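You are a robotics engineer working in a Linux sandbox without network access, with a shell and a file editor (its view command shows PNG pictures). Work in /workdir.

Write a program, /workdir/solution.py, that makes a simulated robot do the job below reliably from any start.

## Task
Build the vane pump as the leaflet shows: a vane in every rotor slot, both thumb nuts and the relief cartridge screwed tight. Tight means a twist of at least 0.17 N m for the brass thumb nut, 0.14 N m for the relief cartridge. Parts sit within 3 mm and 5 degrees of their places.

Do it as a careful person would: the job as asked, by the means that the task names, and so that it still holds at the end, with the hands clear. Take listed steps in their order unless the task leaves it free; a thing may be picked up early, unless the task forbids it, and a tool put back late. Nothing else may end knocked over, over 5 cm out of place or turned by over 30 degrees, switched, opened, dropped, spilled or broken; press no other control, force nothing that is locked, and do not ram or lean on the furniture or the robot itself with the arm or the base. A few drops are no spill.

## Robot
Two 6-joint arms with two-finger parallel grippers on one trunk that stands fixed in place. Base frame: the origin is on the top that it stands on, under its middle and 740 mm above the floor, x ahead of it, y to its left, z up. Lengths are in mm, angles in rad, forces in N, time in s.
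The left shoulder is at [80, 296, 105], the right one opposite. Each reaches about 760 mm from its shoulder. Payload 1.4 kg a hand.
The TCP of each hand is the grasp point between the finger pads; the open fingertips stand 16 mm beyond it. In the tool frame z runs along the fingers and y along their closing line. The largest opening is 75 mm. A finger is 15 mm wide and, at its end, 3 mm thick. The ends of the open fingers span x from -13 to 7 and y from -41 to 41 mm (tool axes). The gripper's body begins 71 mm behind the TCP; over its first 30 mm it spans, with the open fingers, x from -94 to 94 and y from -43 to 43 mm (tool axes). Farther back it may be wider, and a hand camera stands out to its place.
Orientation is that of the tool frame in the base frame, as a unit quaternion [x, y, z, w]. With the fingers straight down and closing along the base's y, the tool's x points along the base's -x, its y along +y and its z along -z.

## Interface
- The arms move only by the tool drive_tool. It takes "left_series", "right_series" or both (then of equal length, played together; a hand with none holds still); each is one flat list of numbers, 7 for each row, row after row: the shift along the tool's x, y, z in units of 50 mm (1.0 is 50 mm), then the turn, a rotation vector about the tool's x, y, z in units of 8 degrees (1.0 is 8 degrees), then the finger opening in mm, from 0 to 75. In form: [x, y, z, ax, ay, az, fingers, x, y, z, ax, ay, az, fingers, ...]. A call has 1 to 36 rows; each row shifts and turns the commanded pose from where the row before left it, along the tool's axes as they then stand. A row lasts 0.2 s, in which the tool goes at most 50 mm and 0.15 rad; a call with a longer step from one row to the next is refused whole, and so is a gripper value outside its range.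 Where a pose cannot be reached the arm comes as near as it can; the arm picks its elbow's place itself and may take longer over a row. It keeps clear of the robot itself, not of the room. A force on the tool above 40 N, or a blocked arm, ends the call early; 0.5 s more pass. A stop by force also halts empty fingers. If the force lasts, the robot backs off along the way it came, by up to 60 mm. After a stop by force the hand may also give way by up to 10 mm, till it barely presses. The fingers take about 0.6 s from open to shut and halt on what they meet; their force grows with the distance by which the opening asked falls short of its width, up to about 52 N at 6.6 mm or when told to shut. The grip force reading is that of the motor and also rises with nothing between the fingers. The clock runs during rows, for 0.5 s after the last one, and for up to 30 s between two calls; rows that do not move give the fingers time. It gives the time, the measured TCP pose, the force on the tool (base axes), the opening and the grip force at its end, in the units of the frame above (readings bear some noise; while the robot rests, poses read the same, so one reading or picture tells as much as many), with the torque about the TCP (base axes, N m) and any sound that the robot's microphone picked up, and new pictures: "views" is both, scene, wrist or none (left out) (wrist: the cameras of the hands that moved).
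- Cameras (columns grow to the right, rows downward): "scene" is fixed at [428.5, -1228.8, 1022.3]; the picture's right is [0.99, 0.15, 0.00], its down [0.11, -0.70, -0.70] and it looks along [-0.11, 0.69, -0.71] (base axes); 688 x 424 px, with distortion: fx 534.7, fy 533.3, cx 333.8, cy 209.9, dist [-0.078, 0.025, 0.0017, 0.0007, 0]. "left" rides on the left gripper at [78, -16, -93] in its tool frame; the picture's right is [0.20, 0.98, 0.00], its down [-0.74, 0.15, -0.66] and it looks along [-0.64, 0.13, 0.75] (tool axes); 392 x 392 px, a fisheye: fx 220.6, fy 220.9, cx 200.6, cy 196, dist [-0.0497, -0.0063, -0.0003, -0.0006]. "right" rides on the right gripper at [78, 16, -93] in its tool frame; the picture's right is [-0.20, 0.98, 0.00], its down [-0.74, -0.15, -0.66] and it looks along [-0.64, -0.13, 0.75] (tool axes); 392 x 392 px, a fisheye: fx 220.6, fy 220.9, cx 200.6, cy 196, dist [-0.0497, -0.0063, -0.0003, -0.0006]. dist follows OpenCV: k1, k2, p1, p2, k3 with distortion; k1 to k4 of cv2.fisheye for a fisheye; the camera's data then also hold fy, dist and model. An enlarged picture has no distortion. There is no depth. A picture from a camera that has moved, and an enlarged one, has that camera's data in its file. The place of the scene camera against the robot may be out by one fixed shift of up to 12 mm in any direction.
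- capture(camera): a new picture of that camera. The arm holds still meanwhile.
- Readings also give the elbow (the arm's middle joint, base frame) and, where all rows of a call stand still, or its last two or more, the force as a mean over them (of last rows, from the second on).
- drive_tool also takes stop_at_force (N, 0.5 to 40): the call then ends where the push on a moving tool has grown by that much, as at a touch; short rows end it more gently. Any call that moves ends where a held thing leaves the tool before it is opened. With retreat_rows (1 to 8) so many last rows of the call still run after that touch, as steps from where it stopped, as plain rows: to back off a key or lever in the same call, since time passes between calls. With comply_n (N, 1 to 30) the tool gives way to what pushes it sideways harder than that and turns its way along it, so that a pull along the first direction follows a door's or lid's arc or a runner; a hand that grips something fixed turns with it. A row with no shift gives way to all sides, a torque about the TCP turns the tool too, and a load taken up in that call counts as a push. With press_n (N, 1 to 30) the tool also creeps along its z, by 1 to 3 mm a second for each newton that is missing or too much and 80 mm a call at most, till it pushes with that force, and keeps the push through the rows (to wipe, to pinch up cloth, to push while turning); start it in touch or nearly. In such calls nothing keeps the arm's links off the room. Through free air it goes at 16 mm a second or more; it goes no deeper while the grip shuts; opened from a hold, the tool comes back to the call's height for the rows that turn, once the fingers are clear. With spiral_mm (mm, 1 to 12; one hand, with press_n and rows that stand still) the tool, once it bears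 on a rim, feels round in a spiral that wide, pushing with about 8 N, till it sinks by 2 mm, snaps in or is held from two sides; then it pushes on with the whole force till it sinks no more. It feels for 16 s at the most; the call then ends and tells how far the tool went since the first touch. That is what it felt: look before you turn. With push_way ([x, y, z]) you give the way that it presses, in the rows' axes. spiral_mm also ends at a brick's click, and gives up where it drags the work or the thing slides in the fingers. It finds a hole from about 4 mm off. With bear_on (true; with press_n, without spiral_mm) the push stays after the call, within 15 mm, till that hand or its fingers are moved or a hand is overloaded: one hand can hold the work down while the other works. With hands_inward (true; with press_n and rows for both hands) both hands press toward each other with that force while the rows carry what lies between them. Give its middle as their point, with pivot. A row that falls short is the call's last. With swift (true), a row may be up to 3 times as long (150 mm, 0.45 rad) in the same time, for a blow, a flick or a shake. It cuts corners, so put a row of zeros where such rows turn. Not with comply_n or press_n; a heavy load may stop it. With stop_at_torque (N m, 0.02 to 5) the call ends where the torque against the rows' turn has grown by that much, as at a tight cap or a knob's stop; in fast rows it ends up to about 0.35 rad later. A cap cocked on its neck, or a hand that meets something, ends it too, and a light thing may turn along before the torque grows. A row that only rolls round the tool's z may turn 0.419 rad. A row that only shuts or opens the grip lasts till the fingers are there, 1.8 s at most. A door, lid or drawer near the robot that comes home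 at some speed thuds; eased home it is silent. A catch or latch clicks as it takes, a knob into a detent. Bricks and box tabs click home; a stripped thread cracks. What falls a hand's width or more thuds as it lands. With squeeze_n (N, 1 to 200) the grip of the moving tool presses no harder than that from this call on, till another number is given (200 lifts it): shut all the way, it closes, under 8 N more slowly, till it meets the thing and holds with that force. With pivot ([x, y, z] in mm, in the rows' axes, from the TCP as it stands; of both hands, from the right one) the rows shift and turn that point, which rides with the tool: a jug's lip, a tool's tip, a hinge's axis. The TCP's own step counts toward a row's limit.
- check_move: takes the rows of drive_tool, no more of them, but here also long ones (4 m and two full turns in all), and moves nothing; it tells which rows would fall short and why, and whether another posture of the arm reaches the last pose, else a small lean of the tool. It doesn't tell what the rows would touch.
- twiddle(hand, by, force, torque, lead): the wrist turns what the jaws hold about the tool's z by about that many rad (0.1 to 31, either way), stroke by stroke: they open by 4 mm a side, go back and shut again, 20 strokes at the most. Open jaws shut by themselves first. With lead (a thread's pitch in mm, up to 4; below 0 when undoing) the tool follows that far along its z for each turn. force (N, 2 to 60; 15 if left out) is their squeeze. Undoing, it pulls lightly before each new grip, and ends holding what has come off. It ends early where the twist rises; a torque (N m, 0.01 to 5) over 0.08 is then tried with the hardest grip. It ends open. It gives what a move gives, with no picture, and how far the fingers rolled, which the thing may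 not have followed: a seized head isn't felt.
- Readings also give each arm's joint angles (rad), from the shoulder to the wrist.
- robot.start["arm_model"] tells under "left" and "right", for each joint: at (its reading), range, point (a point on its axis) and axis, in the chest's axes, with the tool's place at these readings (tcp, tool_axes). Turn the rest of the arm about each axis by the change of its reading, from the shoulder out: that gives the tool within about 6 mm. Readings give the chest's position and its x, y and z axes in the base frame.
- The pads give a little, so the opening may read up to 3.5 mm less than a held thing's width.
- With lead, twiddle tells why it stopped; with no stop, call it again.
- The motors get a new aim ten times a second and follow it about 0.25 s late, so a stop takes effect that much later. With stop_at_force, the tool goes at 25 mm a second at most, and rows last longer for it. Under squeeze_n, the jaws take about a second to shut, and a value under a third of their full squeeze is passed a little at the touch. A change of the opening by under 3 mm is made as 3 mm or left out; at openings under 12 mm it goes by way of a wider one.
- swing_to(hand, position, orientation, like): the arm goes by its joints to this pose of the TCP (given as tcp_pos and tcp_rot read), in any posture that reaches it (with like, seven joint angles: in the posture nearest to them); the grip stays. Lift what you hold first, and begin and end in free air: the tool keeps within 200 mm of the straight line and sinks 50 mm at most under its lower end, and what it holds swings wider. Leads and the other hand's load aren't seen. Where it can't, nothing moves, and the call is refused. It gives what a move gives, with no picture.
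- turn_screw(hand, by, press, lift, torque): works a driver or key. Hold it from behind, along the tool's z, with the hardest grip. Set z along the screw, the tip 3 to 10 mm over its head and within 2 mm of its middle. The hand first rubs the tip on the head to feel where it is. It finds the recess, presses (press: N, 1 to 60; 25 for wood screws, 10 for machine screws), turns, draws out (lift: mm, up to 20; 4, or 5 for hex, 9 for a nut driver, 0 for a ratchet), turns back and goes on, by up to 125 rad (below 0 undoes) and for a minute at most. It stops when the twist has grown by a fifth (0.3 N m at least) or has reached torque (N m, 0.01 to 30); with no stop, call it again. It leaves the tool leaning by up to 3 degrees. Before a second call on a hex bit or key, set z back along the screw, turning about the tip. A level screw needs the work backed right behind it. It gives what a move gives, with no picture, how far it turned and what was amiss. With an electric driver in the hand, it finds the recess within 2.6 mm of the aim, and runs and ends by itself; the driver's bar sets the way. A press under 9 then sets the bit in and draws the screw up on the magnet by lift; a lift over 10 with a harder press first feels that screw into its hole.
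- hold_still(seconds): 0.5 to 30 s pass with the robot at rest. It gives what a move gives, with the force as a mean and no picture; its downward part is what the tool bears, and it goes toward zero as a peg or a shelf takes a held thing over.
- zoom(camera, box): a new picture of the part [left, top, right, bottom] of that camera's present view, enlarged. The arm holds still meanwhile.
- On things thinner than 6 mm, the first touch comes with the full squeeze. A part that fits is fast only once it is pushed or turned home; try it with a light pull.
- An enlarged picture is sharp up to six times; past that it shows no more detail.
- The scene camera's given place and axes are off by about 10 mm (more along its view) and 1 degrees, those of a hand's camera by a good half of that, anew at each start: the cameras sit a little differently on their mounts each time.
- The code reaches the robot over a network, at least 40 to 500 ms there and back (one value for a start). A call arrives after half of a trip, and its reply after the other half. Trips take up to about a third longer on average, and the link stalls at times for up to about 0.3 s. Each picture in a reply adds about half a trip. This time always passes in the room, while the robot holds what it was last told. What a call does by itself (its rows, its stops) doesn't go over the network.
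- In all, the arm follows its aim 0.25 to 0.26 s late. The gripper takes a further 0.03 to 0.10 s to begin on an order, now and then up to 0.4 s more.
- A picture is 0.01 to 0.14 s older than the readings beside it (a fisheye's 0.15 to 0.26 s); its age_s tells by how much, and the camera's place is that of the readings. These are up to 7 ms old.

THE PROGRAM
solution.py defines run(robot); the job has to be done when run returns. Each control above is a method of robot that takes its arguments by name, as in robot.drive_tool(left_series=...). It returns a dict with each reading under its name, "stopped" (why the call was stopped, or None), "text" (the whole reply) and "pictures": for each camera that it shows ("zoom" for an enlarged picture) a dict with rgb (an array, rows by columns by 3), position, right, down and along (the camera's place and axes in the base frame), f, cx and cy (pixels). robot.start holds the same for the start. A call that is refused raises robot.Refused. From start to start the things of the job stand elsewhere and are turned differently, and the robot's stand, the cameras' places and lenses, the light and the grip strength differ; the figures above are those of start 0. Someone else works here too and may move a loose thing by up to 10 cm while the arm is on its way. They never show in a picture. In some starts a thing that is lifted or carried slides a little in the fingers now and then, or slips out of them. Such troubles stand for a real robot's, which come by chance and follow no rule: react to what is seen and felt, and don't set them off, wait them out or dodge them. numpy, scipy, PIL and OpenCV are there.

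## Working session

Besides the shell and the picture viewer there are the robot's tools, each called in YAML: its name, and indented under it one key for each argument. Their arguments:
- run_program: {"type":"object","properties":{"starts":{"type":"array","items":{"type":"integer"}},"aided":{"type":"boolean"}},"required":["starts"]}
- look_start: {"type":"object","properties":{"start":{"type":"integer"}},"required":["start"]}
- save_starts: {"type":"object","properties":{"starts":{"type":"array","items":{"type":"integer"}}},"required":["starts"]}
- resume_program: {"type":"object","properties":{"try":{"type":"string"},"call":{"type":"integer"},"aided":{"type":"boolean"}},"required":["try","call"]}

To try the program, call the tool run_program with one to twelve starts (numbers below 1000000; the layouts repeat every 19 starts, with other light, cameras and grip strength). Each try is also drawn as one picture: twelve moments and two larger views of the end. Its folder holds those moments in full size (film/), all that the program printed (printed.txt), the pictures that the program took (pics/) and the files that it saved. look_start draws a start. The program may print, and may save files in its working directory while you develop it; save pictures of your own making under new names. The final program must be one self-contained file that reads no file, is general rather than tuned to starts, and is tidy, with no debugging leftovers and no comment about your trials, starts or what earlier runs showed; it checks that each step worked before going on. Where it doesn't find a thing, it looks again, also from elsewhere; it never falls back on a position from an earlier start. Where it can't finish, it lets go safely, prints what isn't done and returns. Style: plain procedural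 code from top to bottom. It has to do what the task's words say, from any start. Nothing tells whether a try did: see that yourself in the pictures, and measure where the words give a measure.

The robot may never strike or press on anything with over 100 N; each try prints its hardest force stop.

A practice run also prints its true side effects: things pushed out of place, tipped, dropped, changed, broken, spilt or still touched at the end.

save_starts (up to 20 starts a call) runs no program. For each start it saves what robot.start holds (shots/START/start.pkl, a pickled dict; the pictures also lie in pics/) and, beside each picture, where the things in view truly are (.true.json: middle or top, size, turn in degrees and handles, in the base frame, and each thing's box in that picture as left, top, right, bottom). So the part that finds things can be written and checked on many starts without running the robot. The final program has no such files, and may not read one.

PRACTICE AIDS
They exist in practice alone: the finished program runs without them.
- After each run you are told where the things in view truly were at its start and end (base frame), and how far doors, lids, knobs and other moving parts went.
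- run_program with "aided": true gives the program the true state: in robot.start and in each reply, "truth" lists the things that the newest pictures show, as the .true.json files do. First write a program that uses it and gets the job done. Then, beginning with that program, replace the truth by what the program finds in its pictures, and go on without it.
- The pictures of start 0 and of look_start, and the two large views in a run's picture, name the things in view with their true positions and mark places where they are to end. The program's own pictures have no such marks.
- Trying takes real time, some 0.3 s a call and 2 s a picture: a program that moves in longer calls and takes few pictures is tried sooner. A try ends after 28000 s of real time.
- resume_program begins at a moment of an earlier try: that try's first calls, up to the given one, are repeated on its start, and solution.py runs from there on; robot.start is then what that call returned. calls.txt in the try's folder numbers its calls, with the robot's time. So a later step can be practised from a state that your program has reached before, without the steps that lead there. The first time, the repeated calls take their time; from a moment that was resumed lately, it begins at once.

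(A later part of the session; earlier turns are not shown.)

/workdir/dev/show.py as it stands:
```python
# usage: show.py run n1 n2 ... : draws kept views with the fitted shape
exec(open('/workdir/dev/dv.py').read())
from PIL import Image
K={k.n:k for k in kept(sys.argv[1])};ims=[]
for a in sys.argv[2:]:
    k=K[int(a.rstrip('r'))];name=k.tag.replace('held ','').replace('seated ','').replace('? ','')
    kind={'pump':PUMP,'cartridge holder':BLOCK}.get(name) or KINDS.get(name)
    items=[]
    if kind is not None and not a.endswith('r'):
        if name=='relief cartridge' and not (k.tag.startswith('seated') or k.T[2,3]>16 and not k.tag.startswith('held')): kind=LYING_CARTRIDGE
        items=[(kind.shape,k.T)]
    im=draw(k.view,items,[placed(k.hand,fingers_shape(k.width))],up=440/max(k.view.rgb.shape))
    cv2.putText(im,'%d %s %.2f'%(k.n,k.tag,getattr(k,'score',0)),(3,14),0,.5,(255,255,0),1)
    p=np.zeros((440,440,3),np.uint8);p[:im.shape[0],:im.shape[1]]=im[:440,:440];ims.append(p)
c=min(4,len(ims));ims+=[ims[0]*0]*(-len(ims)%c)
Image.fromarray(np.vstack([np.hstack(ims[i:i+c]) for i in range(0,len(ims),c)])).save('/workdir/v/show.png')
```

View /workdir/v/a.png

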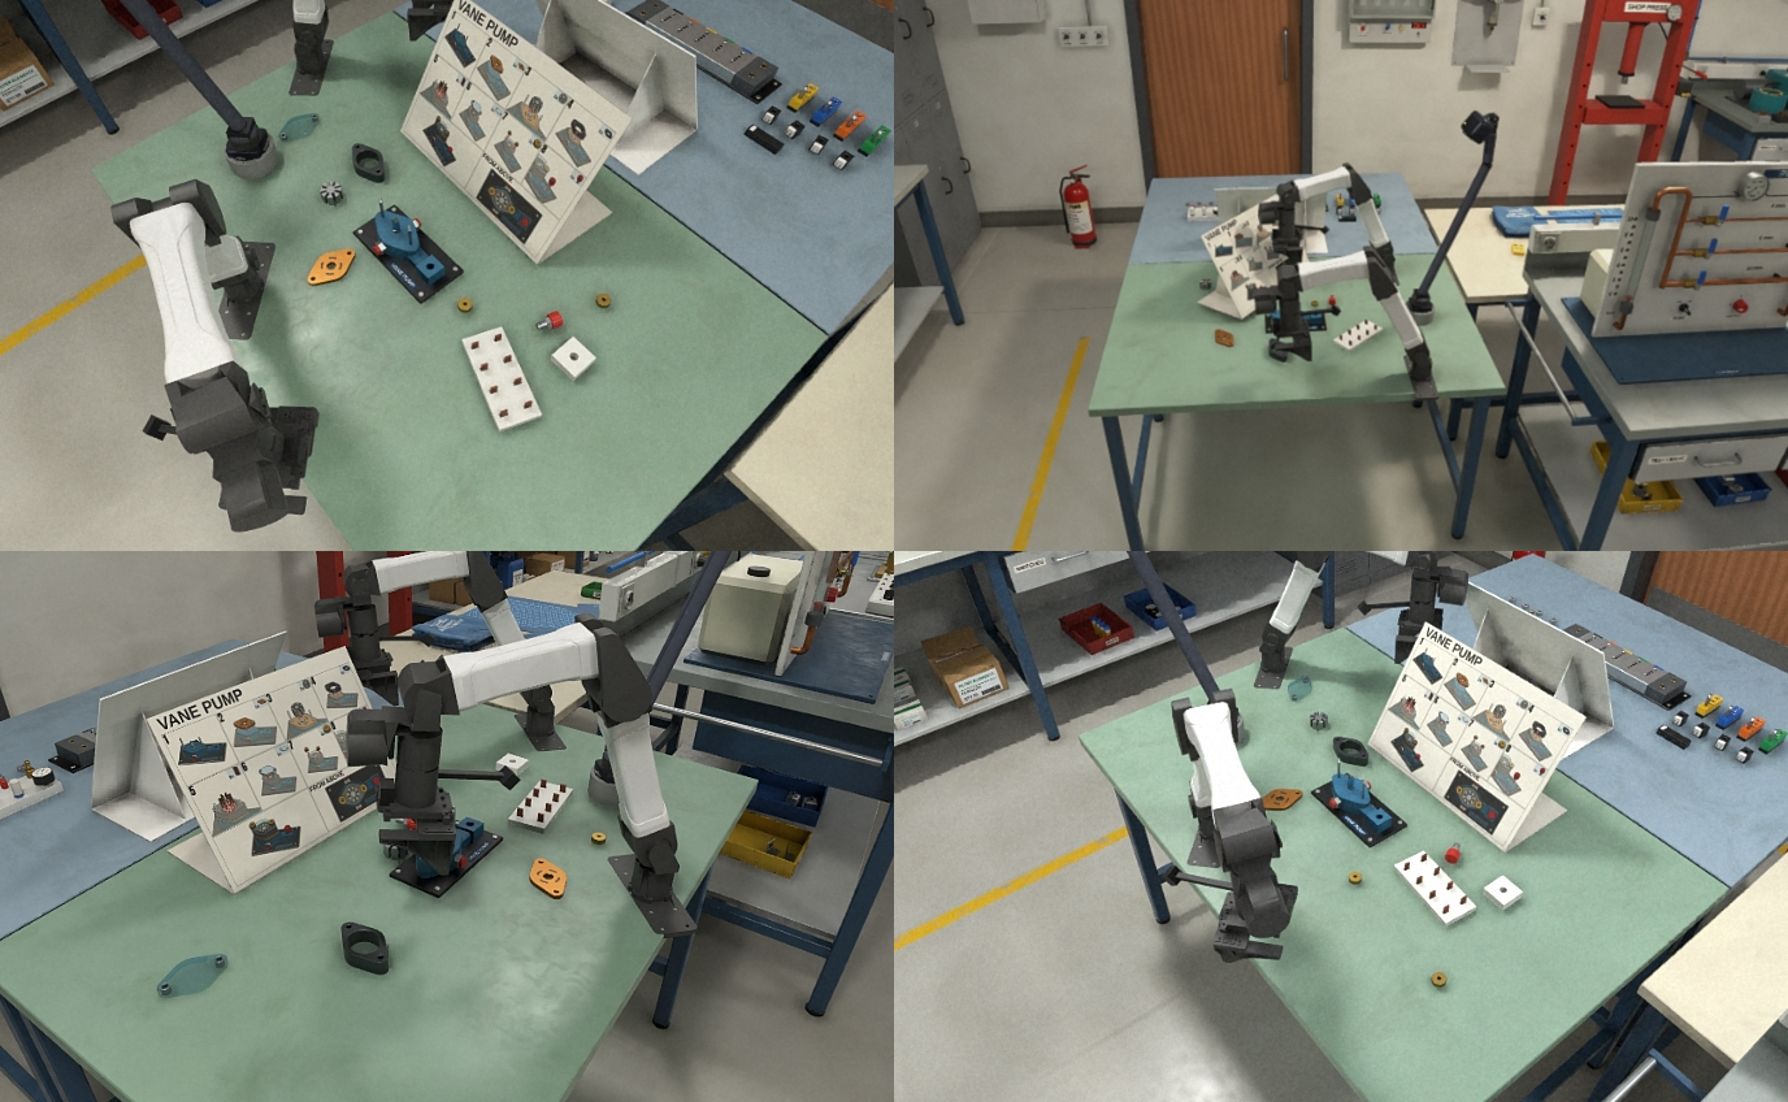

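run_program:
  starts: [38,39,40,41,43,45,46,47,48,49,50,51]
  aided: true

```text
start 38: the program ran to its end; ended at 857 s after 577 calls; force stops 0; side effects: none; picture: runs/024_start38/film.png
truly, at the start (base frame, mm): bronze port plate middle [174.0, -200.0, 4.0], turned 32.0 degrees; cam ring middle [303.0, -33.0, 12.0], turned -36.0 degrees; slotted rotor middle [215.0, 68.0, 12.0], turned 0.0 degrees; pump vane middle [450.0, -363.0, 16.0], turned 39.0 degrees; pump vane middle [475.0, -394.0, 16.0], turned 39.0 degrees; pump vane middle [501.0, -425.0, 16.0], turned 39.0 degrees; pump vane middle [526.0, -456.0, 16.0], turned 39.0 degrees; pump vane middle [481.0, -338.0, 16.0], turned 39.0 degrees; pump vane middle [506.0, -368.0, 16.0], turned 39.0 degrees; pump vane middle [532.0, -399.0, 16.0], turned 39.0 degrees; pump vane middle [557.0, -430.0, 16.0], turned 39.0 degrees; clear pump cover middle [147.0, 201.0, 6.0], turned -100.0 degrees; brass thumb nut middle [519.0, -596.0, 7.0], turned 36.0 degrees; brass thumb nut middle [356.0, -396.0, 7.0], turned -148.0 degrees; relief cartridge middle [539.0, -308.0, 13.0], turned 73.0 degrees; leaflet middle [694.0, 227.0, 133.0], turned 135.0 degrees
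truly, at the end (base frame, mm): bronze port plate middle [322.0, -187.0, 48.0], turned -45.0 degrees; cam ring middle [322.0, -188.0, 64.0], turned -45.0 degrees; slotted rotor middle [321.0, -187.0, 64.0], turned -45.0 degrees; pump vane middle [321.0, -203.0, 64.0], turned 90.0 degrees; pump vane middle [321.0, -172.0, 64.0], turned 90.0 degrees; pump vane middle [305.0, -188.0, 64.0], turned -1.0 degrees; pump vane middle [310.0, -177.0, 64.0], turned 135.0 degrees; pump vane middle [336.0, -187.0, 64.0], turned 0.0 degrees; pump vane middle [310.0, -199.0, 64.0], turned 46.0 degrees; pump vane middle [332.0, -199.0, 64.0], turned -46.0 degrees; pump vane middle [332.0, -177.0, 64.0], turned 45.0 degrees; clear pump cover middle [150.0, 235.0, 6.0], turned -101.0 degrees; brass thumb nut middle [519.0, -596.0, 7.0], turned 36.0 degrees; brass thumb nut middle [356.0, -396.0, 7.0], turned -148.0 degrees; relief cartridge middle [539.0, -308.0, 13.0], turned 73.0 degrees; vane holder middle [504.0, -396.0, 6.0], turned -50.0 degrees
Trouble: the vane lies otherwise than it seemed.
Trouble: the fingers did not close on the vane.
Trouble: the fingers did not close on the vane.
Trouble: the fingers did not close on the vane.
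Trouble: the fingers did not close on the vane.
 the cover

During handling of the above exception, another exception occurred:

Traceback (most recent call last):
  File "<string>", line 75, in run
  File "/workdir/src/k_run.py", line 73, in run
    while to_do and attempt(*to_do[0][1:]):
                    ~~~~~~~^^^^^^^^^^^^^^^
  File "<string>", line 84, in attempt
  File "/workdir/src/k_run.py", line 52, in attempt
    note('TROUBLE', trouble)
    ~~~~^^^^^^^^^^^^^^^^^^^^
  File "<string>", line 100, in note
<run_path>.Abort: dev abort

start 39: the program ran to its end; ended at 1855 s after 1111 calls; force stops 0; side effects: none; picture: runs/024_start39/film.png
truly, at the start (base frame, mm): bronze port plate middle [317.0, 173.0, 4.0], turned -5.0 degrees; cam ring middle [424.0, 68.0, 12.0], turned -161.0 degrees; slotted rotor middle [189.0, -61.0, 12.0], turned 152.0 degrees; pump vane middle [211.0, -313.0, 16.0], turned -1.0 degrees; pump vane middle [211.0, -353.0, 16.0], turned -1.0 degrees; pump vane middle [210.0, -393.0, 16.0], turned -1.0 degrees; pump vane middle [210.0, -433.0, 16.0], turned -1.0 degrees; pump vane middle [251.0, -313.0, 16.0], turned -1.0 degrees; pump vane middle [251.0, -353.0, 16.0], turned -1.0 degrees; pump vane middle [250.0, -393.0, 16.0], turned -1.0 degrees; pump vane middle [250.0, -433.0, 16.0], turned -1.0 degrees; clear pump cover middle [345.0, 316.0, 6.0], turned -149.0 degrees; brass thumb nut middle [219.0, -157.0, 7.0], turned 33.0 degrees; brass thumb nut middle [380.0, -145.0, 7.0], turned 39.0 degrees; relief cartridge middle [397.0, -297.0, 13.0], turned 148.0 degrees; vane holder middle [230.0, -373.0, 6.0], turned -91.0 degrees
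truly, at the end (base frame, mm): bronze port plate middle [295.0, -60.0, 48.0], turned 90.0 degrees; cam ring middle [295.0, -60.0, 64.0], turned -90.0 degrees; slotted rotor middle [295.0, -60.0, 64.0], turned 180.0 degrees; clear pump cover middle [295.0, -60.0, 82.0], turned 90.0 degrees; brass thumb nut middle [295.0, -20.0, 95.0], turned 75.0 degrees; brass thumb nut middle [295.0, -100.0, 95.0], turned 90.0 degrees; relief cartridge middle [295.0, -152.0, 39.0], turned -132.0 degrees; vane holder middle [232.0, -374.0, 6.0], turned -92.0 degrees; cartridge holder middle [365.0, -425.0, 9.0], turned -90.0 degrees
Trouble: the pump body does not show.
The pump is built.

start 40: the program ran to its end; ended at 1274 s after 742 calls; force stops 0; side effects: none; picture: runs/024_start40/film.png
truly, at the start (base frame, mm): bronze port plate middle [125.0, -64.0, 4.0], turned 153.0 degrees; cam ring middle [433.0, -156.0, 12.0], turned -148.0 degrees; slotted rotor middle [369.0, -14.0, 12.0], turned 106.0 degrees; pump vane middle [139.0, -426.0, 16.0], turned 33.0 degrees; pump vane middle [161.0, -460.0, 16.0], turned 33.0 degrees; pump vane middle [182.0, -493.0, 16.0], turned 33.0 degrees; pump vane middle [204.0, -527.0, 16.0], turned 33.0 degrees; pump vane middle [173.0, -404.0, 16.0], turned 33.0 degrees; pump vane middle [194.0, -438.0, 16.0], turned 33.0 degrees; pump vane middle [216.0, -472.0, 16.0], turned 33.0 degrees; pump vane middle [238.0, -505.0, 16.0], turned 33.0 degrees; clear pump cover middle [364.0, 178.0, 6.0], turned 66.0 degrees; brass thumb nut middle [98.0, -175.0, 7.0], turned 14.0 degrees; brass thumb nut middle [328.0, -386.0, 7.0], turned -163.0 degrees; relief cartridge middle [223.0, -640.0, 13.0], turned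 -35.0 degrees; vane holder middle [188.0, -466.0, 6.0], turned -57.0 degrees
truly, at the end (base frame, mm): bronze port plate middle [295.0, -160.0, 48.0], turned -90.0 degrees; cam ring middle [295.0, -160.0, 64.0], turned -90.0 degrees; slotted rotor middle [295.0, -160.0, 64.0], turned 90.0 degrees; pump vane middle [294.0, -176.0, 64.0], turned -91.0 degrees; pump vane middle [309.0, -160.0, 64.0], turned 180.0 degrees; pump vane middle [305.0, -171.0, 64.0], turned 135.0 degrees; pump vane middle [305.0, -150.0, 64.0], turned 46.0 degrees; pump vane middle [283.0, -172.0, 64.0], turned 44.0 degrees; pump vane middle [279.0, -160.0, 64.0], turned -1.0 degrees; clear pump cover middle [295.0, -160.0, 82.0], turned 90.0 degrees; brass thumb nut middle [98.0, -175.0, 7.0], turned 14.0 degrees; brass thumb nut middle [295.0, -120.0, 95.0], turned -16.0 degrees; relief cartridge middle [223.0, -640.0, 13.0], turned -35.0 degrees; vane holder middle [189.0, -467.0, 6.0], turned -57.0 degrees; cartridge holder middle [365.0, -525.0, 9.0], turned -90.0 degrees
Trouble: the thumb nut is not where it was.
Trouble: no arm can fetch the thumb nut.
Trouble: no arm can fetch the thumb nut.
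Trouble: no arm can fetch the thumb nut.
Trouble: no arm can fetch the thumb nut.
 thumb nut

During handling of the above exception, another exception occurred:

Traceback (most recent call last):
  File "<string>", line 75, in run
  File "/workdir/src/k_run.py", line 73, in run
    while to_do and attempt(*to_do[0][1:]):
                    ~~~~~~~^^^^^^^^^^^^^^^
  File "<string>", line 84, in attempt
  File "/workdir/src/k_run.py", line 52, in attempt
    note('TROUBLE', trouble)
    ~~~~^^^^^^^^^^^^^^^^^^^^
  File "<string>", line 100, in note
<run_path>.Abort: dev abort

start 41: the program ran to its end; ended at 1797 s after 1072 calls; force stops 0; side effects: none; picture: runs/024_start41/film.png
truly, at the start (base frame, mm): bronze port plate middle [208.0, -247.0, 4.0], turned 46.0 degrees; cam ring middle [240.0, -3.0, 12.0], turned -50.0 degrees; slotted rotor middle [180.0, -85.0, 12.0], turned -17.0 degrees; pump vane middle [471.0, -388.0, 16.0], turned 24.0 degrees; pump vane middle [488.0, -425.0, 16.0], turned 24.0 degrees; pump vane middle [504.0, -461.0, 16.0], turned 24.0 degrees; pump vane middle [520.0, -498.0, 16.0], turned 24.0 degrees; pump vane middle [508.0, -372.0, 16.0], turned 24.0 degrees; pump vane middle [524.0, -409.0, 16.0], turned 24.0 degrees; pump vane middle [541.0, -445.0, 16.0], turned 24.0 degrees; pump vane middle [557.0, -482.0, 16.0], turned 24.0 degrees; clear pump cover middle [76.0, 95.0, 6.0], turned 48.0 degrees; brass thumb nut middle [451.0, -310.0, 7.0], turned 122.0 degrees; brass thumb nut middle [685.0, -285.0, 7.0], turned -46.0 degrees; relief cartridge middle [590.0, -335.0, 13.0], turned -152.0 degrees; leaflet middle [504.0, 4.0, 133.0], turned -48.0 degrees
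truly, at the end (base frame, mm): bronze port plate middle [322.0, -187.0, 48.0], turned -45.0 degrees; cam ring middle [321.0, -187.0, 64.0], turned 135.0 degrees; slotted rotor middle [321.0, -187.0, 64.0], turned -45.0 degrees; pump vane middle [331.0, -198.0, 64.0], turned -45.0 degrees; pump vane middle [304.0, -187.0, 64.0], turned 2.0 degrees; pump vane middle [310.0, -177.0, 64.0], turned -45.0 degrees; pump vane middle [321.0, -203.0, 64.0], turned 90.0 degrees; pump vane middle [310.0, -199.0, 64.0], turned 45.0 degrees; pump vane middle [321.0, -172.0, 64.0], turned 90.0 degrees; pump vane middle [331.0, -177.0, 64.0], turned 45.0 degrees; pump vane middle [336.0, -188.0, 64.0], turned 0.0 degrees; clear pump cover middle [321.0, -187.0, 82.0], turned -45.0 degrees; brass thumb nut middle [293.0, -159.0, 95.0], turned -120.0 degrees; brass thumb nut middle [350.0, -216.0, 95.0], turned 89.0 degrees; relief cartridge middle [387.0, -252.0, 39.0], turned -156.0 degrees; vane holder middle [516.0, -434.0, 6.0], turned -66.0 degrees
Trouble: a place is beyond the reach of the right arm.
The pump is built.

start 43: the program ran to its end; ended at 325 s after 262 calls; force stops 0; side effects: vane rotor is still touched; picture: runs/024_start43/film.png
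truly, at the start (base frame, mm): bronze port plate middle [394.0, -28.0, 4.0], turned 19.0 degrees; cam ring middle [247.0, -212.0, 12.0], turned 19.0 degrees; slotted rotor middle [130.0, -12.0, 12.0], turned 112.0 degrees; pump vane middle [311.0, -343.0, 16.0], turned 82.0 degrees; pump vane middle [350.0, -348.0, 16.0], turned 82.0 degrees; pump vane middle [390.0, -354.0, 16.0], turned 82.0 degrees; pump vane middle [429.0, -359.0, 16.0], turned 82.0 degrees; pump vane middle [316.0, -303.0, 16.0], turned 82.0 degrees; pump vane middle [356.0, -309.0, 16.0], turned 82.0 degrees; pump vane middle [395.0, -314.0, 16.0], turned 82.0 degrees; pump vane middle [435.0, -320.0, 16.0], turned 82.0 degrees; clear pump cover middle [134.0, 171.0, 6.0], turned 82.0 degrees; brass thumb nut middle [618.0, -465.0, 7.0], turned -4.0 degrees; brass thumb nut middle [619.0, -191.0, 7.0], turned 177.0 degrees; relief cartridge middle [479.0, -420.0, 13.0], turned 46.0 degrees; vane holder middle [373.0, -331.0, 6.0], turned -8.0 degrees
truly, at the end (base frame, mm): bronze port plate middle [322.0, -117.0, 48.0], turned -45.0 degrees; cam ring middle [247.0, -212.0, 12.0], turned 19.0 degrees; slotted rotor middle [322.0, -116.0, 64.0], turned 44.0 degrees; pump vane middle [311.0, -343.0, 16.0], turned 82.0 degrees; pump vane middle [350.0, -348.0, 16.0], turned 82.0 degrees; pump vane middle [390.0, -354.0, 16.0], turned 82.0 degrees; pump vane middle [429.0, -359.0, 16.0], turned 82.0 degrees; pump vane middle [316.0, -303.0, 16.0], turned 82.0 degrees; pump vane middle [356.0, -309.0, 16.0], turned 82.0 degrees; pump vane middle [395.0, -314.0, 16.0], turned 82.0 degrees; pump vane middle [435.0, -320.0, 16.0], turned 82.0 degrees; clear pump cover middle [134.0, 171.0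, 6.0], turned 82.0 degrees; brass thumb nut middle [618.0, -465.0, 7.0], turned -4.0 degrees; brass thumb nut middle [619.0, -191.0, 7.0], turned 177.0 degrees; relief cartridge middle [479.0, -420.0, 13.0], turned 46.0 degrees; vane holder middle [373.0, -331.0, 6.0], turned -8.0 degrees
Trouble: the fingers did not get round the cam ring.
Trouble: the fingers did not get round the cam ring.
Trouble: the fingers did not get round the cam ring.
Trouble: the fingers did not get round the cam ring.
Trouble: the fingers did not get round the cam ring.
e cam ring

During handling of the above exception, another exception occurred:

Traceback (most recent call last):
  File "<string>", line 75, in run
  File "/workdir/src/k_run.py", line 73, in run
    while to_do and attempt(*to_do[0][1:]):
                    ~~~~~~~^^^^^^^^^^^^^^^
  File "<string>", line 84, in attempt
  File "/workdir/src/k_run.py", line 52, in attempt
    note('TROUBLE', trouble)
    ~~~~^^^^^^^^^^^^^^^^^^^^
  File "<string>", line 100, in note
<run_path>.Abort: dev abort

start 45: the program ran to its end; ended at 628 s after 511 calls; force stops 1, the hardest at 40 N; side effects: none; picture: runs/024_start45/film.png
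truly, at the start (base frame, mm): bronze port plate middle [172.0, -101.0, 4.0], turned -104.0 degrees; cam ring middle [238.0, 18.0, 12.0], turned 137.0 degrees; slotted rotor middle [471.0, -187.0, 12.0], turned -52.0 degrees; pump vane middle [384.0, -363.0, 16.0], turned 19.0 degrees; pump vane middle [397.0, -400.0, 16.0], turned 19.0 degrees; pump vane middle [410.0, -438.0, 16.0], turned 19.0 degrees; pump vane middle [423.0, -476.0, 16.0], turned 19.0 degrees; pump vane middle [421.0, -349.0, 16.0], turned 19.0 degrees; pump vane middle [435.0, -387.0, 16.0], turned 19.0 degrees; pump vane middle [448.0, -425.0, 16.0], turned 19.0 degrees; pump vane middle [461.0, -463.0, 16.0], turned 19.0 degrees; clear pump cover middle [105.0, 134.0, 6.0], turned 30.0 degrees; brass thumb nut middle [544.0, -515.0, 7.0], turned 62.0 degrees; brass thumb nut middle [266.0, -329.0, 7.0], turned -168.0 degrees; relief cartridge middle [669.0, -485.0, 13.0], turned 26.0 degrees; vane holder middle [422.0, -413.0, 6.0], turned -71.0 degrees
truly, at the end (base frame, mm): bronze port plate middle [322.0, -188.0, 48.0], turned 135.0 degrees; cam ring middle [322.0, -188.0, 64.0], turned -45.0 degrees; slotted rotor middle [322.0, -188.0, 64.0], turned -45.0 degrees; clear pump cover middle [105.0, 134.0, 6.0], turned 30.0 degrees; brass thumb nut middle [544.0, -515.0, 7.0], turned 62.0 degrees; brass thumb nut middle [266.0, -329.0, 7.0], turned -168.0 degrees; relief cartridge middle [669.0, -485.0, 13.0], turned 26.0 degrees
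Trouble: the right arm was stopped: stopped in row 1 (right hand): the force on the tool passed its limit at 40 N (the readings are from after the stop); the commanded pose is now the measured one.
Trouble: the right hand is far from where it was sent.
Trouble: the fingers did not get round the cover.
Trouble: the right hand is far from where it was sent.
Trouble: the right hand is far from where it was sent.
 the cover

During handling of the above exception, another exception occurred:

Traceback (most recent call last):
  File "<string>", line 75, in run
  File "/workdir/src/k_run.py", line 73, in run
    while to_do and attempt(*to_do[0][1:]):
                    ~~~~~~~^^^^^^^^^^^^^^^
  File "<string>", line 84, in attempt
  File "/workdir/src/k_run.py", line 52, in attempt
    note('TROUBLE', trouble)
    ~~~~^^^^^^^^^^^^^^^^^^^^
  File "<string>", line 100, in note
<run_path>.Abort: dev abort

start 46: the program ran to its end; ended at 382 s after 231 calls; force stops 0; side effects: none; picture: runs/024_start46/film.png
truly, at the start (base frame, mm): bronze port plate middle [241.0, -266.0, 4.0], turned -114.0 degrees; cam ring middle [422.0, -19.0, 12.0], turned 36.0 degrees; slotted rotor middle [87.0, 124.0, 12.0], turned 128.0 degrees; pump vane middle [433.0, -247.0, 16.0], turned 53.0 degrees; pump vane middle [465.0, -271.0, 16.0], turned 53.0 degrees; pump vane middle [497.0, -295.0, 16.0], turned 53.0 degrees; pump vane middle [529.0, -319.0, 16.0], turned 53.0 degrees; pump vane middle [457.0, -215.0, 16.0], turned 53.0 degrees; pump vane middle [489.0, -239.0, 16.0], turned 53.0 degrees; pump vane middle [521.0, -263.0, 16.0], turned 53.0 degrees; pump vane middle [553.0, -287.0, 16.0], turned 53.0 degrees; clear pump cover middle [201.0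, 19.0, 6.0], turned 25.0 degrees; brass thumb nut middle [316.0, -455.0, 7.0], turned -163.0 degrees; brass thumb nut middle [402.0, -300.0, 7.0], turned -160.0 degrees; relief cartridge middle [706.0, -328.0, 13.0], turned -133.0 degrees; vane holder middle [493.0, -267.0, 6.0], turned -37.0 degrees
truly, at the end (base frame, mm): bronze port plate middle [322.0, -117.0, 48.0], turned 135.0 degrees; cam ring middle [422.0, -19.0, 12.0], turned 36.0 degrees; slotted rotor middle [87.0, 124.0, 12.0], turned 128.0 degrees; pump vane middle [433.0, -247.0, 16.0], turned 53.0 degrees; pump vane middle [465.0, -271.0, 16.0], turned 53.0 degrees; pump vane middle [497.0, -295.0, 16.0], turned 53.0 degrees; pump vane middle [529.0, -319.0, 16.0], turned 53.0 degrees; pump vane middle [489.0, -239.0, 16.0], turned 53.0 degrees; pump vane middle [521.0, -263.0, 16.0], turned 53.0 degrees; pump vane middle [553.0, -287.0, 16.0], turned 53.0 degrees; clear pump cover middle [201.0, 19.0, 6.0], turned 25.0 degrees; brass thumb nut middle [316.0, -455.0, 7.0], turned -163.0 degrees; brass thumb nut middle [402.0, -300.0, 7.0], turned -160.0 degrees; relief cartridge middle [706.0, -328.0, 13.0], turned -133.0 degrees
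Trouble: the right hand is far from where it was sent.
Trouble: the right hand is far from where it was sent.
Trouble: the right hand is far from where it was sent.
Trouble: the right hand is far from where it was sent.
Trouble: the right hand is far from where it was sent.
t was sent

During handling of the above exception, another exception occurred:

Traceback (most recent call last):
  File "<string>", line 75, in run
  File "/workdir/src/k_run.py", line 73, in run
    while to_do and attempt(*to_do[0][1:]):
                    ~~~~~~~^^^^^^^^^^^^^^^
  File "<string>", line 84, in attempt
  File "/workdir/src/k_run.py", line 52, in attempt
    note('TROUBLE', trouble)
    ~~~~^^^^^^^^^^^^^^^^^^^^
  File "<string>", line 100, in note
<run_path>.Abort: dev abort

start 47: the program ran to its end; ended at 934 s after 713 calls; force stops 0; side effects: vane is still touched; picture: runs/024_start47/film.png
truly, at the start (base frame, mm): bronze port plate middle [282.0, 169.0, 4.0], turned 113.0 degrees; cam ring middle [432.0, -95.0, 12.0], turned 47.0 degrees; slotted rotor middle [126.0, -46.0, 12.0], turned -75.0 degrees; pump vane middle [178.0, -232.0, 16.0], turned 14.0 degrees; pump vane middle [188.0, -271.0, 16.0], turned 14.0 degrees; pump vane middle [197.0, -309.0, 16.0], turned 14.0 degrees; pump vane middle [207.0, -348.0, 16.0], turned 14.0 degrees; pump vane middle [217.0, -222.0, 16.0], turned 14.0 degrees; pump vane middle [226.0, -261.0, 16.0], turned 14.0 degrees; pump vane middle [236.0, -300.0, 16.0], turned 14.0 degrees; pump vane middle [245.0, -339.0, 16.0], turned 14.0 degrees; clear pump cover middle [237.0, 323.0, 6.0], turned 28.0 degrees; brass thumb nut middle [451.0, -455.0, 7.0], turned 3.0 degrees; relief cartridge middle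 [326.0, -256.0, 13.0], turned -27.0 degrees; cartridge holder middle [365.0, -425.0, 9.0], turned -90.0 degrees; vane holder middle [212.0, -285.0, 6.0], turned -76.0 degrees
truly, at the end (base frame, mm): bronze port plate middle [295.0, -61.0, 48.0], turned 90.0 degrees; cam ring middle [295.0, -60.0, 64.0], turned 90.0 degrees; slotted rotor middle [295.0, -60.0, 64.0], turned -91.0 degrees; pump vane middle [180.0, -276.0, 16.0], turned 18.0 degrees; pump vane middle [206.0, -224.0, 30.0], turned 18.0 degrees; pump vane middle [295.0, -77.0, 64.0], turned 89.0 degrees; pump vane middle [282.0, -48.0, 64.0], turned 137.0 degrees; clear pump cover middle [237.0, 323.0, 6.0], turned 28.0 degrees; brass thumb nut middle [451.0, -455.0, 7.0], turned 3.0 degrees; brass thumb nut middle [123.0, -432.0, 7.0], turned 10.0 degrees; relief cartridge middle [326.0, -256.0, 13.0], turned -27.0 degrees; vane holder middle [205.0, -288.0, 6.0], turned -72.0 degrees; cartridge holder middle [365.0, -425.0, 9.0], turned -90.0 degrees; leaflet middle [614.0, -80.0, 133.0], turned -90.0 degrees
Trouble: the vane is not on its seat.
Trouble: the vane does not sit in the fingers as it should.
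Trouble: the vane does not go into its place.
Trouble: the vane does not sit in the fingers as it should.
Trouble: the vane does not sit in the fingers as it should.
o a pocket

During handling of the above exception, another exception occurred:

Traceback (most recent call last):
  File "<string>", line 75, in run
  File "/workdir/src/k_run.py", line 73, in run
    while to_do and attempt(*to_do[0][1:]):
                    ~~~~~~~^^^^^^^^^^^^^^^
  File "<string>", line 84, in attempt
  File "/workdir/src/k_run.py", line 52, in attempt
    note('TROUBLE', trouble)
    ~~~~^^^^^^^^^^^^^^^^^^^^
  File "<string>", line 100, in note
<run_path>.Abort: dev abort

start 48: the program ran to its end; ended at 904 s after 656 calls; force stops 0; side effects: vane is still touched; picture: runs/024_start48/film.png
truly, at the start (base frame, mm): bronze port plate middle [75.0, -147.0, 4.0], turned -45.0 degrees; cam ring middle [391.0, 36.0, 12.0], turned 84.0 degrees; slotted rotor middle [215.0, -37.0, 12.0], turned -40.0 degrees; pump vane middle [171.0, -388.0, 16.0], turned 1.0 degrees; pump vane middle [172.0, -428.0, 16.0], turned 1.0 degrees; pump vane middle [173.0, -468.0, 16.0], turned 1.0 degrees; pump vane middle [174.0, -508.0, 16.0], turned 1.0 degrees; pump vane middle [211.0, -387.0, 16.0], turned 1.0 degrees; pump vane middle [212.0, -427.0, 16.0], turned 1.0 degrees; pump vane middle [213.0, -467.0, 16.0], turned 1.0 degrees; pump vane middle [214.0, -507.0, 16.0], turned 1.0 degrees; clear pump cover middle [464.0, 144.0, 6.0], turned -6.0 degrees; brass thumb nut middle [400.0, -154.0, 7.0], turned -50.0 degrees; brass thumb nut middle [400.0, -308.0, 7.0], turned 10.0 degrees; relief cartridge middle [468.0, -449.0, 13.0], turned 56.0 degrees; vane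 holder middle [193.0, -447.0, 6.0], turned -89.0 degrees
truly, at the end (base frame, mm): bronze port plate middle [295.0, -161.0, 48.0], turned -90.0 degrees; cam ring middle [295.0, -160.0, 64.0], turned 90.0 degrees; slotted rotor middle [295.0, -160.0, 64.0], turned -90.0 degrees; pump vane middle [295.0, -178.0, 64.0], turned 89.0 degrees; pump vane middle [282.0, -173.0, 64.0], turned 43.0 degrees; pump vane middle [295.0, -175.0, 96.0], turned 89.0 degrees; pump vane middle [310.0, -160.0, 64.0], turned 0.0 degrees; pump vane middle [305.0, -171.0, 64.0], turned -46.0 degrees; pump vane middle [279.0, -160.0, 64.0], turned -2.0 degrees; clear pump cover middle [464.0, 144.0, 6.0], turned -6.0 degrees; brass thumb nut middle [400.0, -154.0, 7.0], turned -50.0 degrees; brass thumb nut middle [400.0, -308.0, 7.0], turned 10.0 degrees; relief cartridge middle [468.0, -449.0, 13.0], turned 56.0 degrees; leaflet middle [576.0, -187.0, 133.0], turned -98.0 degrees; vane holder middle [192.0, -448.0, 6.0], turned -88.0 degrees; cartridge holder middle [365.0, -525.0, 9.0], turned -90.0 degrees
Trouble: the port plate is not where it was.
Trouble: the vane has stuck 17 mm over its seat.
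Trouble: the fingers did not close on the vane.
Trouble: the vane is not where it was.
Trouble: the vane does not go into its place.
 its place

During handling of the above exception, another exception occurred:

Traceback (most recent call last):
  File "<string>", line 75, in run
  File "/workdir/src/k_run.py", line 73, in run
    while to_do and attempt(*to_do[0][1:]):
                    ~~~~~~~^^^^^^^^^^^^^^^
  File "<string>", line 84, in attempt
  File "/workdir/src/k_run.py", line 52, in attempt
    note('TROUBLE', trouble)
    ~~~~^^^^^^^^^^^^^^^^^^^^
  File "<string>", line 100, in note
<run_path>.Abort: dev abort

start 49: the program ran to its end; ended at 1715 s after 1056 calls; force stops 0; side effects: none; picture: runs/024_start49/film.png
truly, at the start (base frame, mm): bronze port plate middle [534.0, 279.0, 4.0], turned -139.0 degrees; cam ring middle [473.0, 77.0, 12.0], turned 38.0 degrees; slotted rotor middle [331.0, 306.0, 12.0], turned -43.0 degrees; pump vane middle [223.0, 102.0, 16.0], turned -75.0 degrees; pump vane middle [185.0, 91.0, 16.0], turned -75.0 degrees; pump vane middle [146.0, 81.0, 16.0], turned -75.0 degrees; pump vane middle [107.0, 71.0, 16.0], turned -75.0 degrees; pump vane middle [234.0, 63.0, 16.0], turned -75.0 degrees; pump vane middle [195.0, 53.0, 16.0], turned -75.0 degrees; pump vane middle [156.0, 43.0, 16.0], turned -75.0 degrees; pump vane middle [118.0, 32.0, 16.0], turned -75.0 degrees; clear pump cover middle [565.0, 444.0, 6.0], turned 73.0 degrees; brass thumb nut middle [52.0, 94.0, 7.0], turned -25.0 degrees; brass thumb nut middle [375.0, -91.0, 7.0], turned 33.0 degrees; relief cartridge middle [30.0, -91.0, 13.0], turned 65.0 degrees; cartridge holder middle [170.0, -134.0, 9.0], turned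 -135.0 degrees
truly, at the end (base frame, mm): bronze port plate middle [379.0, 173.0, 48.0], turned -135.0 degrees; cam ring middle [378.0, 173.0, 64.0], turned -135.0 degrees; slotted rotor middle [378.0, 173.0, 64.0], turned -45.0 degrees; clear pump cover middle [378.0, 173.0, 82.0], turned 45.0 degrees; brass thumb nut middle [407.0, 202.0, 95.0], turned 67.0 degrees; brass thumb nut middle [350.0, 145.0, 95.0], turned -164.0 degrees; relief cartridge middle [313.0, 108.0, 39.0], turned -157.0 degrees; cartridge holder middle [170.0, -134.0, 9.0], turned -135.0 degrees; vane holder middle [170.0, 67.0, 6.0], turned -165.0 degrees
Trouble: the port plate is not where it was.
Trouble: the fingers did not get round the port plate.
The pump is built.

start 50: the program ran to its end; ended at 1597 s after 1040 calls; force stops 0; side effects: none; picture: runs/024_start50/film.png
truly, at the start (base frame, mm): bronze port plate middle [473.0, -94.0, 4.0], turned 100.0 degrees; cam ring middle [169.0, -121.0, 12.0], turned 60.0 degrees; slotted rotor middle [376.0, -18.0, 12.0], turned 77.0 degrees; pump vane middle [400.0, -399.0, 16.0], turned 64.0 degrees; pump vane middle [436.0, -416.0, 16.0], turned 64.0 degrees; pump vane middle [472.0, -434.0, 16.0], turned 64.0 degrees; pump vane middle [508.0, -451.0, 16.0], turned 64.0 degrees; pump vane middle [417.0, -363.0, 16.0], turned 64.0 degrees; pump vane middle [453.0, -380.0, 16.0], turned 64.0 degrees; pump vane middle [489.0, -398.0, 16.0], turned 64.0 degrees; pump vane middle [525.0, -415.0, 16.0], turned 64.0 degrees; clear pump cover middle [245.0, 63.0, 6.0], turned 16.0 degrees; brass thumb nut middle [259.0, -232.0, 7.0], turned 67.0 degrees; brass thumb nut middle [669.0, -220.0, 7.0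], turned -84.0 degrees; relief cartridge middle [540.0, -342.0, 13.0], turned 35.0 degrees; vane holder middle [462.0, -407.0, 6.0], turned -26.0 degrees
truly, at the end (base frame, mm): bronze port plate middle [321.0, -117.0, 48.0], turned 135.0 degrees; cam ring middle [322.0, -117.0, 64.0], turned -45.0 degrees; slotted rotor middle [321.0, -117.0, 64.0], turned 135.0 degrees; pump vane middle [321.0, -133.0, 64.0], turned 90.0 degrees; pump vane middle [332.0, -127.0, 64.0], turned 135.0 degrees; pump vane middle [310.0, -128.0, 64.0], turned 45.0 degrees; pump vane middle [336.0, -117.0, 64.0], turned 0.0 degrees; clear pump cover middle [321.0, -116.0, 82.0], turned -45.0 degrees; brass thumb nut middle [293.0, -88.0, 95.0], turned -163.0 degrees; brass thumb nut middle [350.0, -145.0, 95.0], turned 40.0 degrees; relief cartridge middle [387.0, -182.0, 39.0], turned -110.0 degrees; vane holder middle [465.0, -409.0, 6.0], turned -26.0 degrees
Trouble: the right arm was stopped: stopped in row 4 (right hand): the held thing left the tool; the commanded pose is now the measured one.
The pump is built.

start 51: the program ran to its end; ended at 1683 s after 780 calls; force stops 0; side effects: none; picture: runs/024_start51/film.png
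truly, at the start (base frame, mm): bronze port plate middle [178.0, -224.0, 4.0], turned -5.0 degrees; cam ring middle [388.0, 17.0, 12.0], turned -168.0 degrees; slotted rotor middle [202.0, 239.0, 12.0], turned -132.0 degrees; pump vane middle [418.0, -290.0, 16.0], turned 22.0 degrees; pump vane middle [433.0, -327.0, 16.0], turned 22.0 degrees; pump vane middle [448.0, -364.0, 16.0], turned 22.0 degrees; pump vane middle [463.0, -402.0, 16.0], turned 22.0 degrees; pump vane middle [456.0, -275.0, 16.0], turned 22.0 degrees; pump vane middle [470.0, -312.0, 16.0], turned 22.0 degrees; pump vane middle [485.0, -350.0, 16.0], turned 22.0 degrees; pump vane middle [500.0, -387.0, 16.0], turned 22.0 degrees; clear pump cover middle [180.0, -39.0, 6.0], turned -145.0 degrees; brass thumb nut middle [591.0, -229.0, 7.0], turned -65.0 degrees; brass thumb nut middle [532.0, -437.0, 7.0], turned 130.0 degrees; relief cartridge middle [687.0, -417.0, 13.0], turned 166.0 degrees; vane holder middle [459.0, -338.0, 6.0], turned -68.0 degrees
truly, at the end (base frame, mm): bronze port plate middle [322.0, -117.0, 48.0], turned -45.0 degrees; cam ring middle [322.0, -116.0, 64.0], turned -45.0 degrees; slotted rotor middle [322.0, -117.0, 64.0], turned 135.0 degrees; pump vane middle [333.0, -106.0, 64.0], turned 45.0 degrees; pump vane middle [311.0, -128.0, 64.0], turned 45.0 degrees; pump vane middle [322.0, -133.0, 64.0], turned 90.0 degrees; pump vane middle [337.0, -117.0, 64.0], turned 0.0 degrees; pump vane middle [333.0, -128.0, 64.0], turned -45.0 degrees; clear pump cover middle [321.0, -117.0, 82.0], turned 135.0 degrees; brass thumb nut middle [591.0, -229.0, 7.0], turned -65.0 degrees; brass thumb nut middle [532.0, -437.0, 7.0], turned 130.0 degrees; relief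 cartridge middle [687.0, -417.0, 13.0], turned 166.0 degrees; vane holder middle [460.0, -339.0, 6.0], turned -69.0 degrees; cartridge holder middle [629.0, -325.0, 9.0], turned -45.0 degrees; leaflet middle [561.0, 95.0, 133.0], turned -45.0 degrees
Trouble: the rotor is not where it was.
Trouble: the thumb nut does not come within reach.
Trouble: the thumb nut does not come within reach.
Trouble: the thumb nut does not come within reach.
Trouble: the thumb nut does not come within reach.
thin reach

During handling of the above exception, another exception occurred:

Traceback (most recent call last):
  File "<string>", line 75, in run
  File "/workdir/src/k_run.py", line 73, in run
    while to_do and attempt(*to_do[0][1:]):
                    ~~~~~~~^^^^^^^^^^^^^^^
  File "<string>", line 84, in attempt
  File "/workdir/src/k_run.py", line 52, in attempt
    note('TROUBLE', trouble)
    ~~~~^^^^^^^^^^^^^^^^^^^^
  File "<string>", line 100, in note
<run_path>.Abort: dev abort
```

```bash
cd /workdir; cat > dev/tr.sh <<'E'
#!/bin/bash
# tr.sh run [before] [max] : log lines before the troubles
grep -v "? \|wide\|CHECKP" runs/$1/log.txt | grep -B${2:-8} -A1 -m${3:-2} TROUBLE | cut -c1-175
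E
chmod +x dev/tr.sh; dev/tr.sh 024_start38 9 3; echo; dev/tr.sh 024_start43 8 2; echo; dev/tr.sh 024_start45 8 3; echo;  dev/tr.sh 024_start46 8 2
```

```text
 571.3 #140 rotor r f1048 score 0.65 len 3132 [ 0.03 -0.16  0.03 -0.03 -0.04  0.23]
 571.3 lined miss 0.5 [-0.08 -0.22 27.54 -0.    0.01  0.  ] moved 0.0
 574.0 dipped [ 1.36  0.44 15.32  0.02 -0.03 -0.  ] entry 24.0 [-3.7, -1.5, -0.3]
 577.9 #141 rotor r f1110 score 0.66 len 4187 [ 0.66  0.37 -0.11 -0.01 -0.13  0.07]
 577.9 #142 seated vane r f1308 score 0.60 len 528 [ 1.54  0.02  1.09  0.2  -0.55 -0.84]
 577.9 red 1.58 142.0 90.0 66.0
 577.9 STEP 10 fit_vane [6]
 577.9 plan vane tilt 10.000000000000028 [-0.19  0.9   0.87  1.26  0.13  0.87] [ 0.32  0.07  1.89  1.1  -0.15 -1.1 ]
 586.3 #143 vane r f1462 score 0.33 len 1129 [ 9.42 -3.25 13.6  -0.5  -1.58 -3.62]
 586.3 TROUBLE the vane lies otherwise than it seemed
 586.3     pick:85 < fetch:96 < fit_part:142 < fit_vane:188 < attempt:49
--
 637.3 lowered [-0.4  -0.86 12.8  -0.04  0.02 -0.01] [-3.4, -1.3, 0.7]
 641.2 #155 rotor r f1142 score 0.68 len 3839 [ 0.12 -0.34 -0.05 -0.03 -0.01  0.24]
 641.2 #156 seated vane r f1462 score 0.68 len 554 [-0.61  0.05  1.25 -0.22  1.08  0.3 ]
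 641.2 red 1.80 160.0 89.0 55.0
 641.2 STEP 11 fit_vane [7]
 641.2 plan vane tilt 19.99999999999997 [-0.25  0.73  1.12  1.09  0.24  0.84] [ 0.4  -0.06  2.04  0.84  0.13  0.37]
 650.6 #157 vane r f1462 score 0.34 len 1233 [ 1.07 -1.   -1.1  -0.08  1.15  2.77]
 654.2 #158 vane r f1462 score 0.35 len 1325 [ 3.05 -0.27 -1.95  0.42 -0.33 -2.85]
 664.8 picked vane miss 1.9 [ 0.54  1.71  1.57  0.01 -0.    0.01] width 0.0 40.3
 664.8 TROUBLE the fingers did not close on the vane
 664.8     pick:99 < fetch:96 < fit_part:142 < fit_vane:188 < attempt:49
--
 706.4 dipped [ 0.73  0.71 16.24  0.03 -0.02 -0.01] entry 24.0 [-2.1, -0.2, -0.4]
 710.3 #168 rotor r f871 score 0.69 len 4344 [ 0.25  0.28  0.03  0.06 -0.07 -0.74]
 710.3 #169 seated vane r f1298 score 0.56 len 576 [ 0.5  -0.24  2.76  0.25  3.89  0.61]
 710.3 red 1.63 166.0 102.0 73.0
 710.3 STEP 12 fit_vane [8]
 710.3 plan vane tilt 19.99999999999997 [-0.29  0.94  0.8   1.2   0.28  0.95] [ 0.4  -0.05  2.04  0.83  0.13  0.36]
 718.9 #170 vane r f1462 score 0.34 len 1164 [11.3  -3.29 12.64 -0.15 -0.7  -3.31]
 721.9 #171 vane r f1462 score 0.27 len 1609 [ 0.36 -2.09  6.48  0.01  0.92 -0.68]
 729.1 picked vane miss 0.9 [-0.3  -0.52  0.16  0.01 -0.01 -0.  ] width 0.0 39.8
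 729.1 TROUBLE the fingers did not close on the vane
 729.1     pick:99 < fetch:96 < fit_part:142 < fit_vane:188 < attempt:49

 200.5 #53 pump r f367 score 0.54 len 4638 [ 0.66 -0.82 -1.17 -0.1   0.1  -0.08]
 200.5 #54 seated rotor r f894 score 0.55 len 4323 [ 0.4   0.47  0.02  0.16  0.07 -0.39]
 200.5 STEP 4 stack ['cam ring', 52.0]
 205.8 #55 cam ring r f509 score 0.50 len 2158 [ 0.93 -5.79 -0.79  0.1   0.02 -0.49]
 205.8 #56 vane holder r f632 score 0.35 len 2395 [ 3.84  5.23  0.05 -0.64  1.46  0.34]
 205.8 plan cam ring tilt 0.0 [ 0.38  0.09  2.15  0.9   0.   -0.05] [0.69 0.25 1.75 1.15 0.   1.66]
 210.3 #57 cam ring r f540 score 0.52 len 3167 [ 0.74  0.05  0.73 -0.07  0.13  0.18]
 213.6 #58 cam ring r f521 score 0.49 len 3433 [-0.21  0.41 -0.35  0.05  0.12  0.1 ]
 221.9 TROUBLE the fingers did not get round the cam ring
 221.9     pick:93 < fetch:96 < fit_part:142 < stack:159 < attempt:49
 227.3 plan cam ring tilt 0.0 [ 0.39  0.1   2.14  0.91  0.   -0.05] [0.69 0.25 1.75 1.15 0.   1.66]
 231.2 #59 cam ring r f562 score 0.51 len 3222 [-1.51 -0.63  0.1   0.02  0.18 -0.18]
 234.1 #60 cam ring r f522 score 0.50 len 3360 [ 1.26  0.33 -0.36 -0.08 -0.11  0.24]
 242.3 TROUBLE the fingers did not get round the cam ring
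 242.3     pick:93 < fetch:96 < fit_part:142 < stack:159 < attempt:49

 430.8 lowered [ 0.73  1.18 11.65  0.03 -0.02  0.02] [-3.4, -0.9, -0.6]
 434.4 #126 rotor r f1061 score 0.59 len 4600 [-0.54  0.11  0.53 -0.12  0.05  0.11]
 434.4 #127 seated vane r f1462 score 0.37 len 471 [ 1.5  -0.53  3.52 -0.01  2.56  0.35]
 434.4 red 1.86 169.0 91.0 58.0
 434.4 STEP 11 fit_vane [7]
 434.4 plan vane tilt 0.0 [-0.29  0.54  1.49  1.1  -0.01  0.64] [0.52 0.09 1.9  1.16 0.   1.05]
 442.3 #128 vane r f1462 score 0.43 len 622 [ 0.52 -0.56  0.81 -0.31  0.08 -0.  ]
 445.4 #129 vane r f1462 score 0.38 len 815 [ 0.99 -0.38 -0.13  0.09 -0.37  0.06]
 449.4 TROUBLE the right arm was stopped: stopped in row 1 (right hand): the force on the tool passed its limit at 40 N (the readings are from after the stop); the commanded p
 449.4     send:139 < send:34 < set_grip:244 < pick:94 < fetch:96 < fit_part:142 < fit_vane:188 < attempt:49
--
 536.0 #151 rotor r f1277 score 0.55 len 3970 [-0.78  0.45 -0.42  0.14  0.18  0.07]
 536.0 #152 seated vane r f1462 score 0.48 len 402 [-0.55 -0.51  0.99  0.5  -0.22  0.02]
 536.0 red 1.90 154.0 81.0 53.0
 536.0 STEP 13 stack ['cover', 76.0]
 548.3 #153 cover r f945 score 0.59 len 1091 [-4.66 -3.65  5.7   0.64  0.44  1.9 ]
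 548.3 plan cover tilt 0.0 [ 1.41  0.83  1.05  1.26  0.01 -0.89] [ 0.3   0.11  1.83  1.2  -0.   -1.08]
 560.6 #154 cover r f521 score 0.59 len 1456 [ 0.79 -0.27  0.84  0.39  0.27 -0.2 ]
 563.2 #155 cover r f543 score 0.54 len 1731 [ 0.3  -1.17 -0.14 -0.07 -0.03 -0.09]
 564.6 TROUBLE the right hand is far from where it was sent
 564.6     settle:232 < pick:91 < fetch:96 < fit_part:142 < stack:159 < attempt:49
 570.2 plan cover tilt 0.0 [ 1.41  0.83  1.06  1.25  0.02 -0.89] [ 0.3   0.11  1.83  1.2  -0.   -1.08]
 574.1 #156 cover r f554 score 0.57 len 1562 [ 0.32  0.5   0.25  0.07 -0.17  0.02]
 576.8 #157 cover r f539 score 0.51 len 1745 [-0.33 -0.11 -0.23 -0.17  0.21  0.04]
 585.0 TROUBLE the fingers did not get round the cover
 585.0     pick:93 < fetch:96 < fit_part:142 < stack:159 < attempt:49

 296.8 #78 pump r f330 score 0.54 len 4365 [-0.67 -1.77  0.72 -0.04  0.07  0.01]
 296.8 #79 seated port plate r f426 score 0.48 len 2239 [ 0.15  0.31  0.54 -0.25  0.11 -0.2 ]
 296.8 STEP 3 stack ['rotor', 52.0]
 306.8 #80 rotor r f1171 score 0.63 len 2245 [ 26.29 -25.95  -2.91  -0.98  -0.53  -3.6 ]
 306.8 #81 cover r f546 score 0.56 len 1282 [ 20.94 -22.12   0.2   -1.15  -0.62  -3.72]
 306.8 plan rotor tilt 0.0 [ 1.41  0.72  1.24  1.18 -0.01 -1.2 ] [ 0.57  0.27  1.71  1.16  0.   -0.24]
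 318.8 #82 rotor r f946 score 0.59 len 4782 [-2.08  1.99  1.55  1.2   0.92 -0.55]
 321.1 #83 rotor r f1121 score 0.58 len 5690 [ 0.75 -0.13  2.54  0.19 -0.21 -0.06]
 321.1 TROUBLE the right hand is far from where it was sent
 321.1     settle:232 < pick:91 < fetch:96 < fit_part:142 < stack:159 < attempt:49
 327.3 plan rotor tilt 0.0 [ 1.41  0.71  1.25  1.17  0.01 -1.2 ] [ 0.57  0.27  1.71  1.16  0.   -0.24]
 331.7 #84 rotor r f960 score 0.57 len 5058 [ 0.34 -0.9  -1.02 -0.07 -0.18 -0.09]
 333.9 #85 rotor r f1067 score 0.57 len 5604 [-0.28 -0.6   0.42 -0.09 -0.    0.05]
 333.9 TROUBLE the right hand is far from where it was sent
 333.9     settle:232 < pick:91 < fetch:96 < fit_part:142 < stack:159 < attempt:49
```

```bash
cd /workdir; python dev/show.py 024_start38 143 157 158 170; cp v/show.png v/a.png; python dev/show.py 024_start45 129 129r 155 157;  cp v/show.png v/b.png; python dev/show.py 024_start43 57 58 58r 56; cp v/show.png v/c.png; python - <<'E'
from PIL import Image
import numpy as np
Image.fromarray(np.vstack([np.array(Image.open(f'/workdir/v/{c}.png')) for c in 'abc'])).save('/workdir/v/a.png')
E
```

```text
(no output)
```

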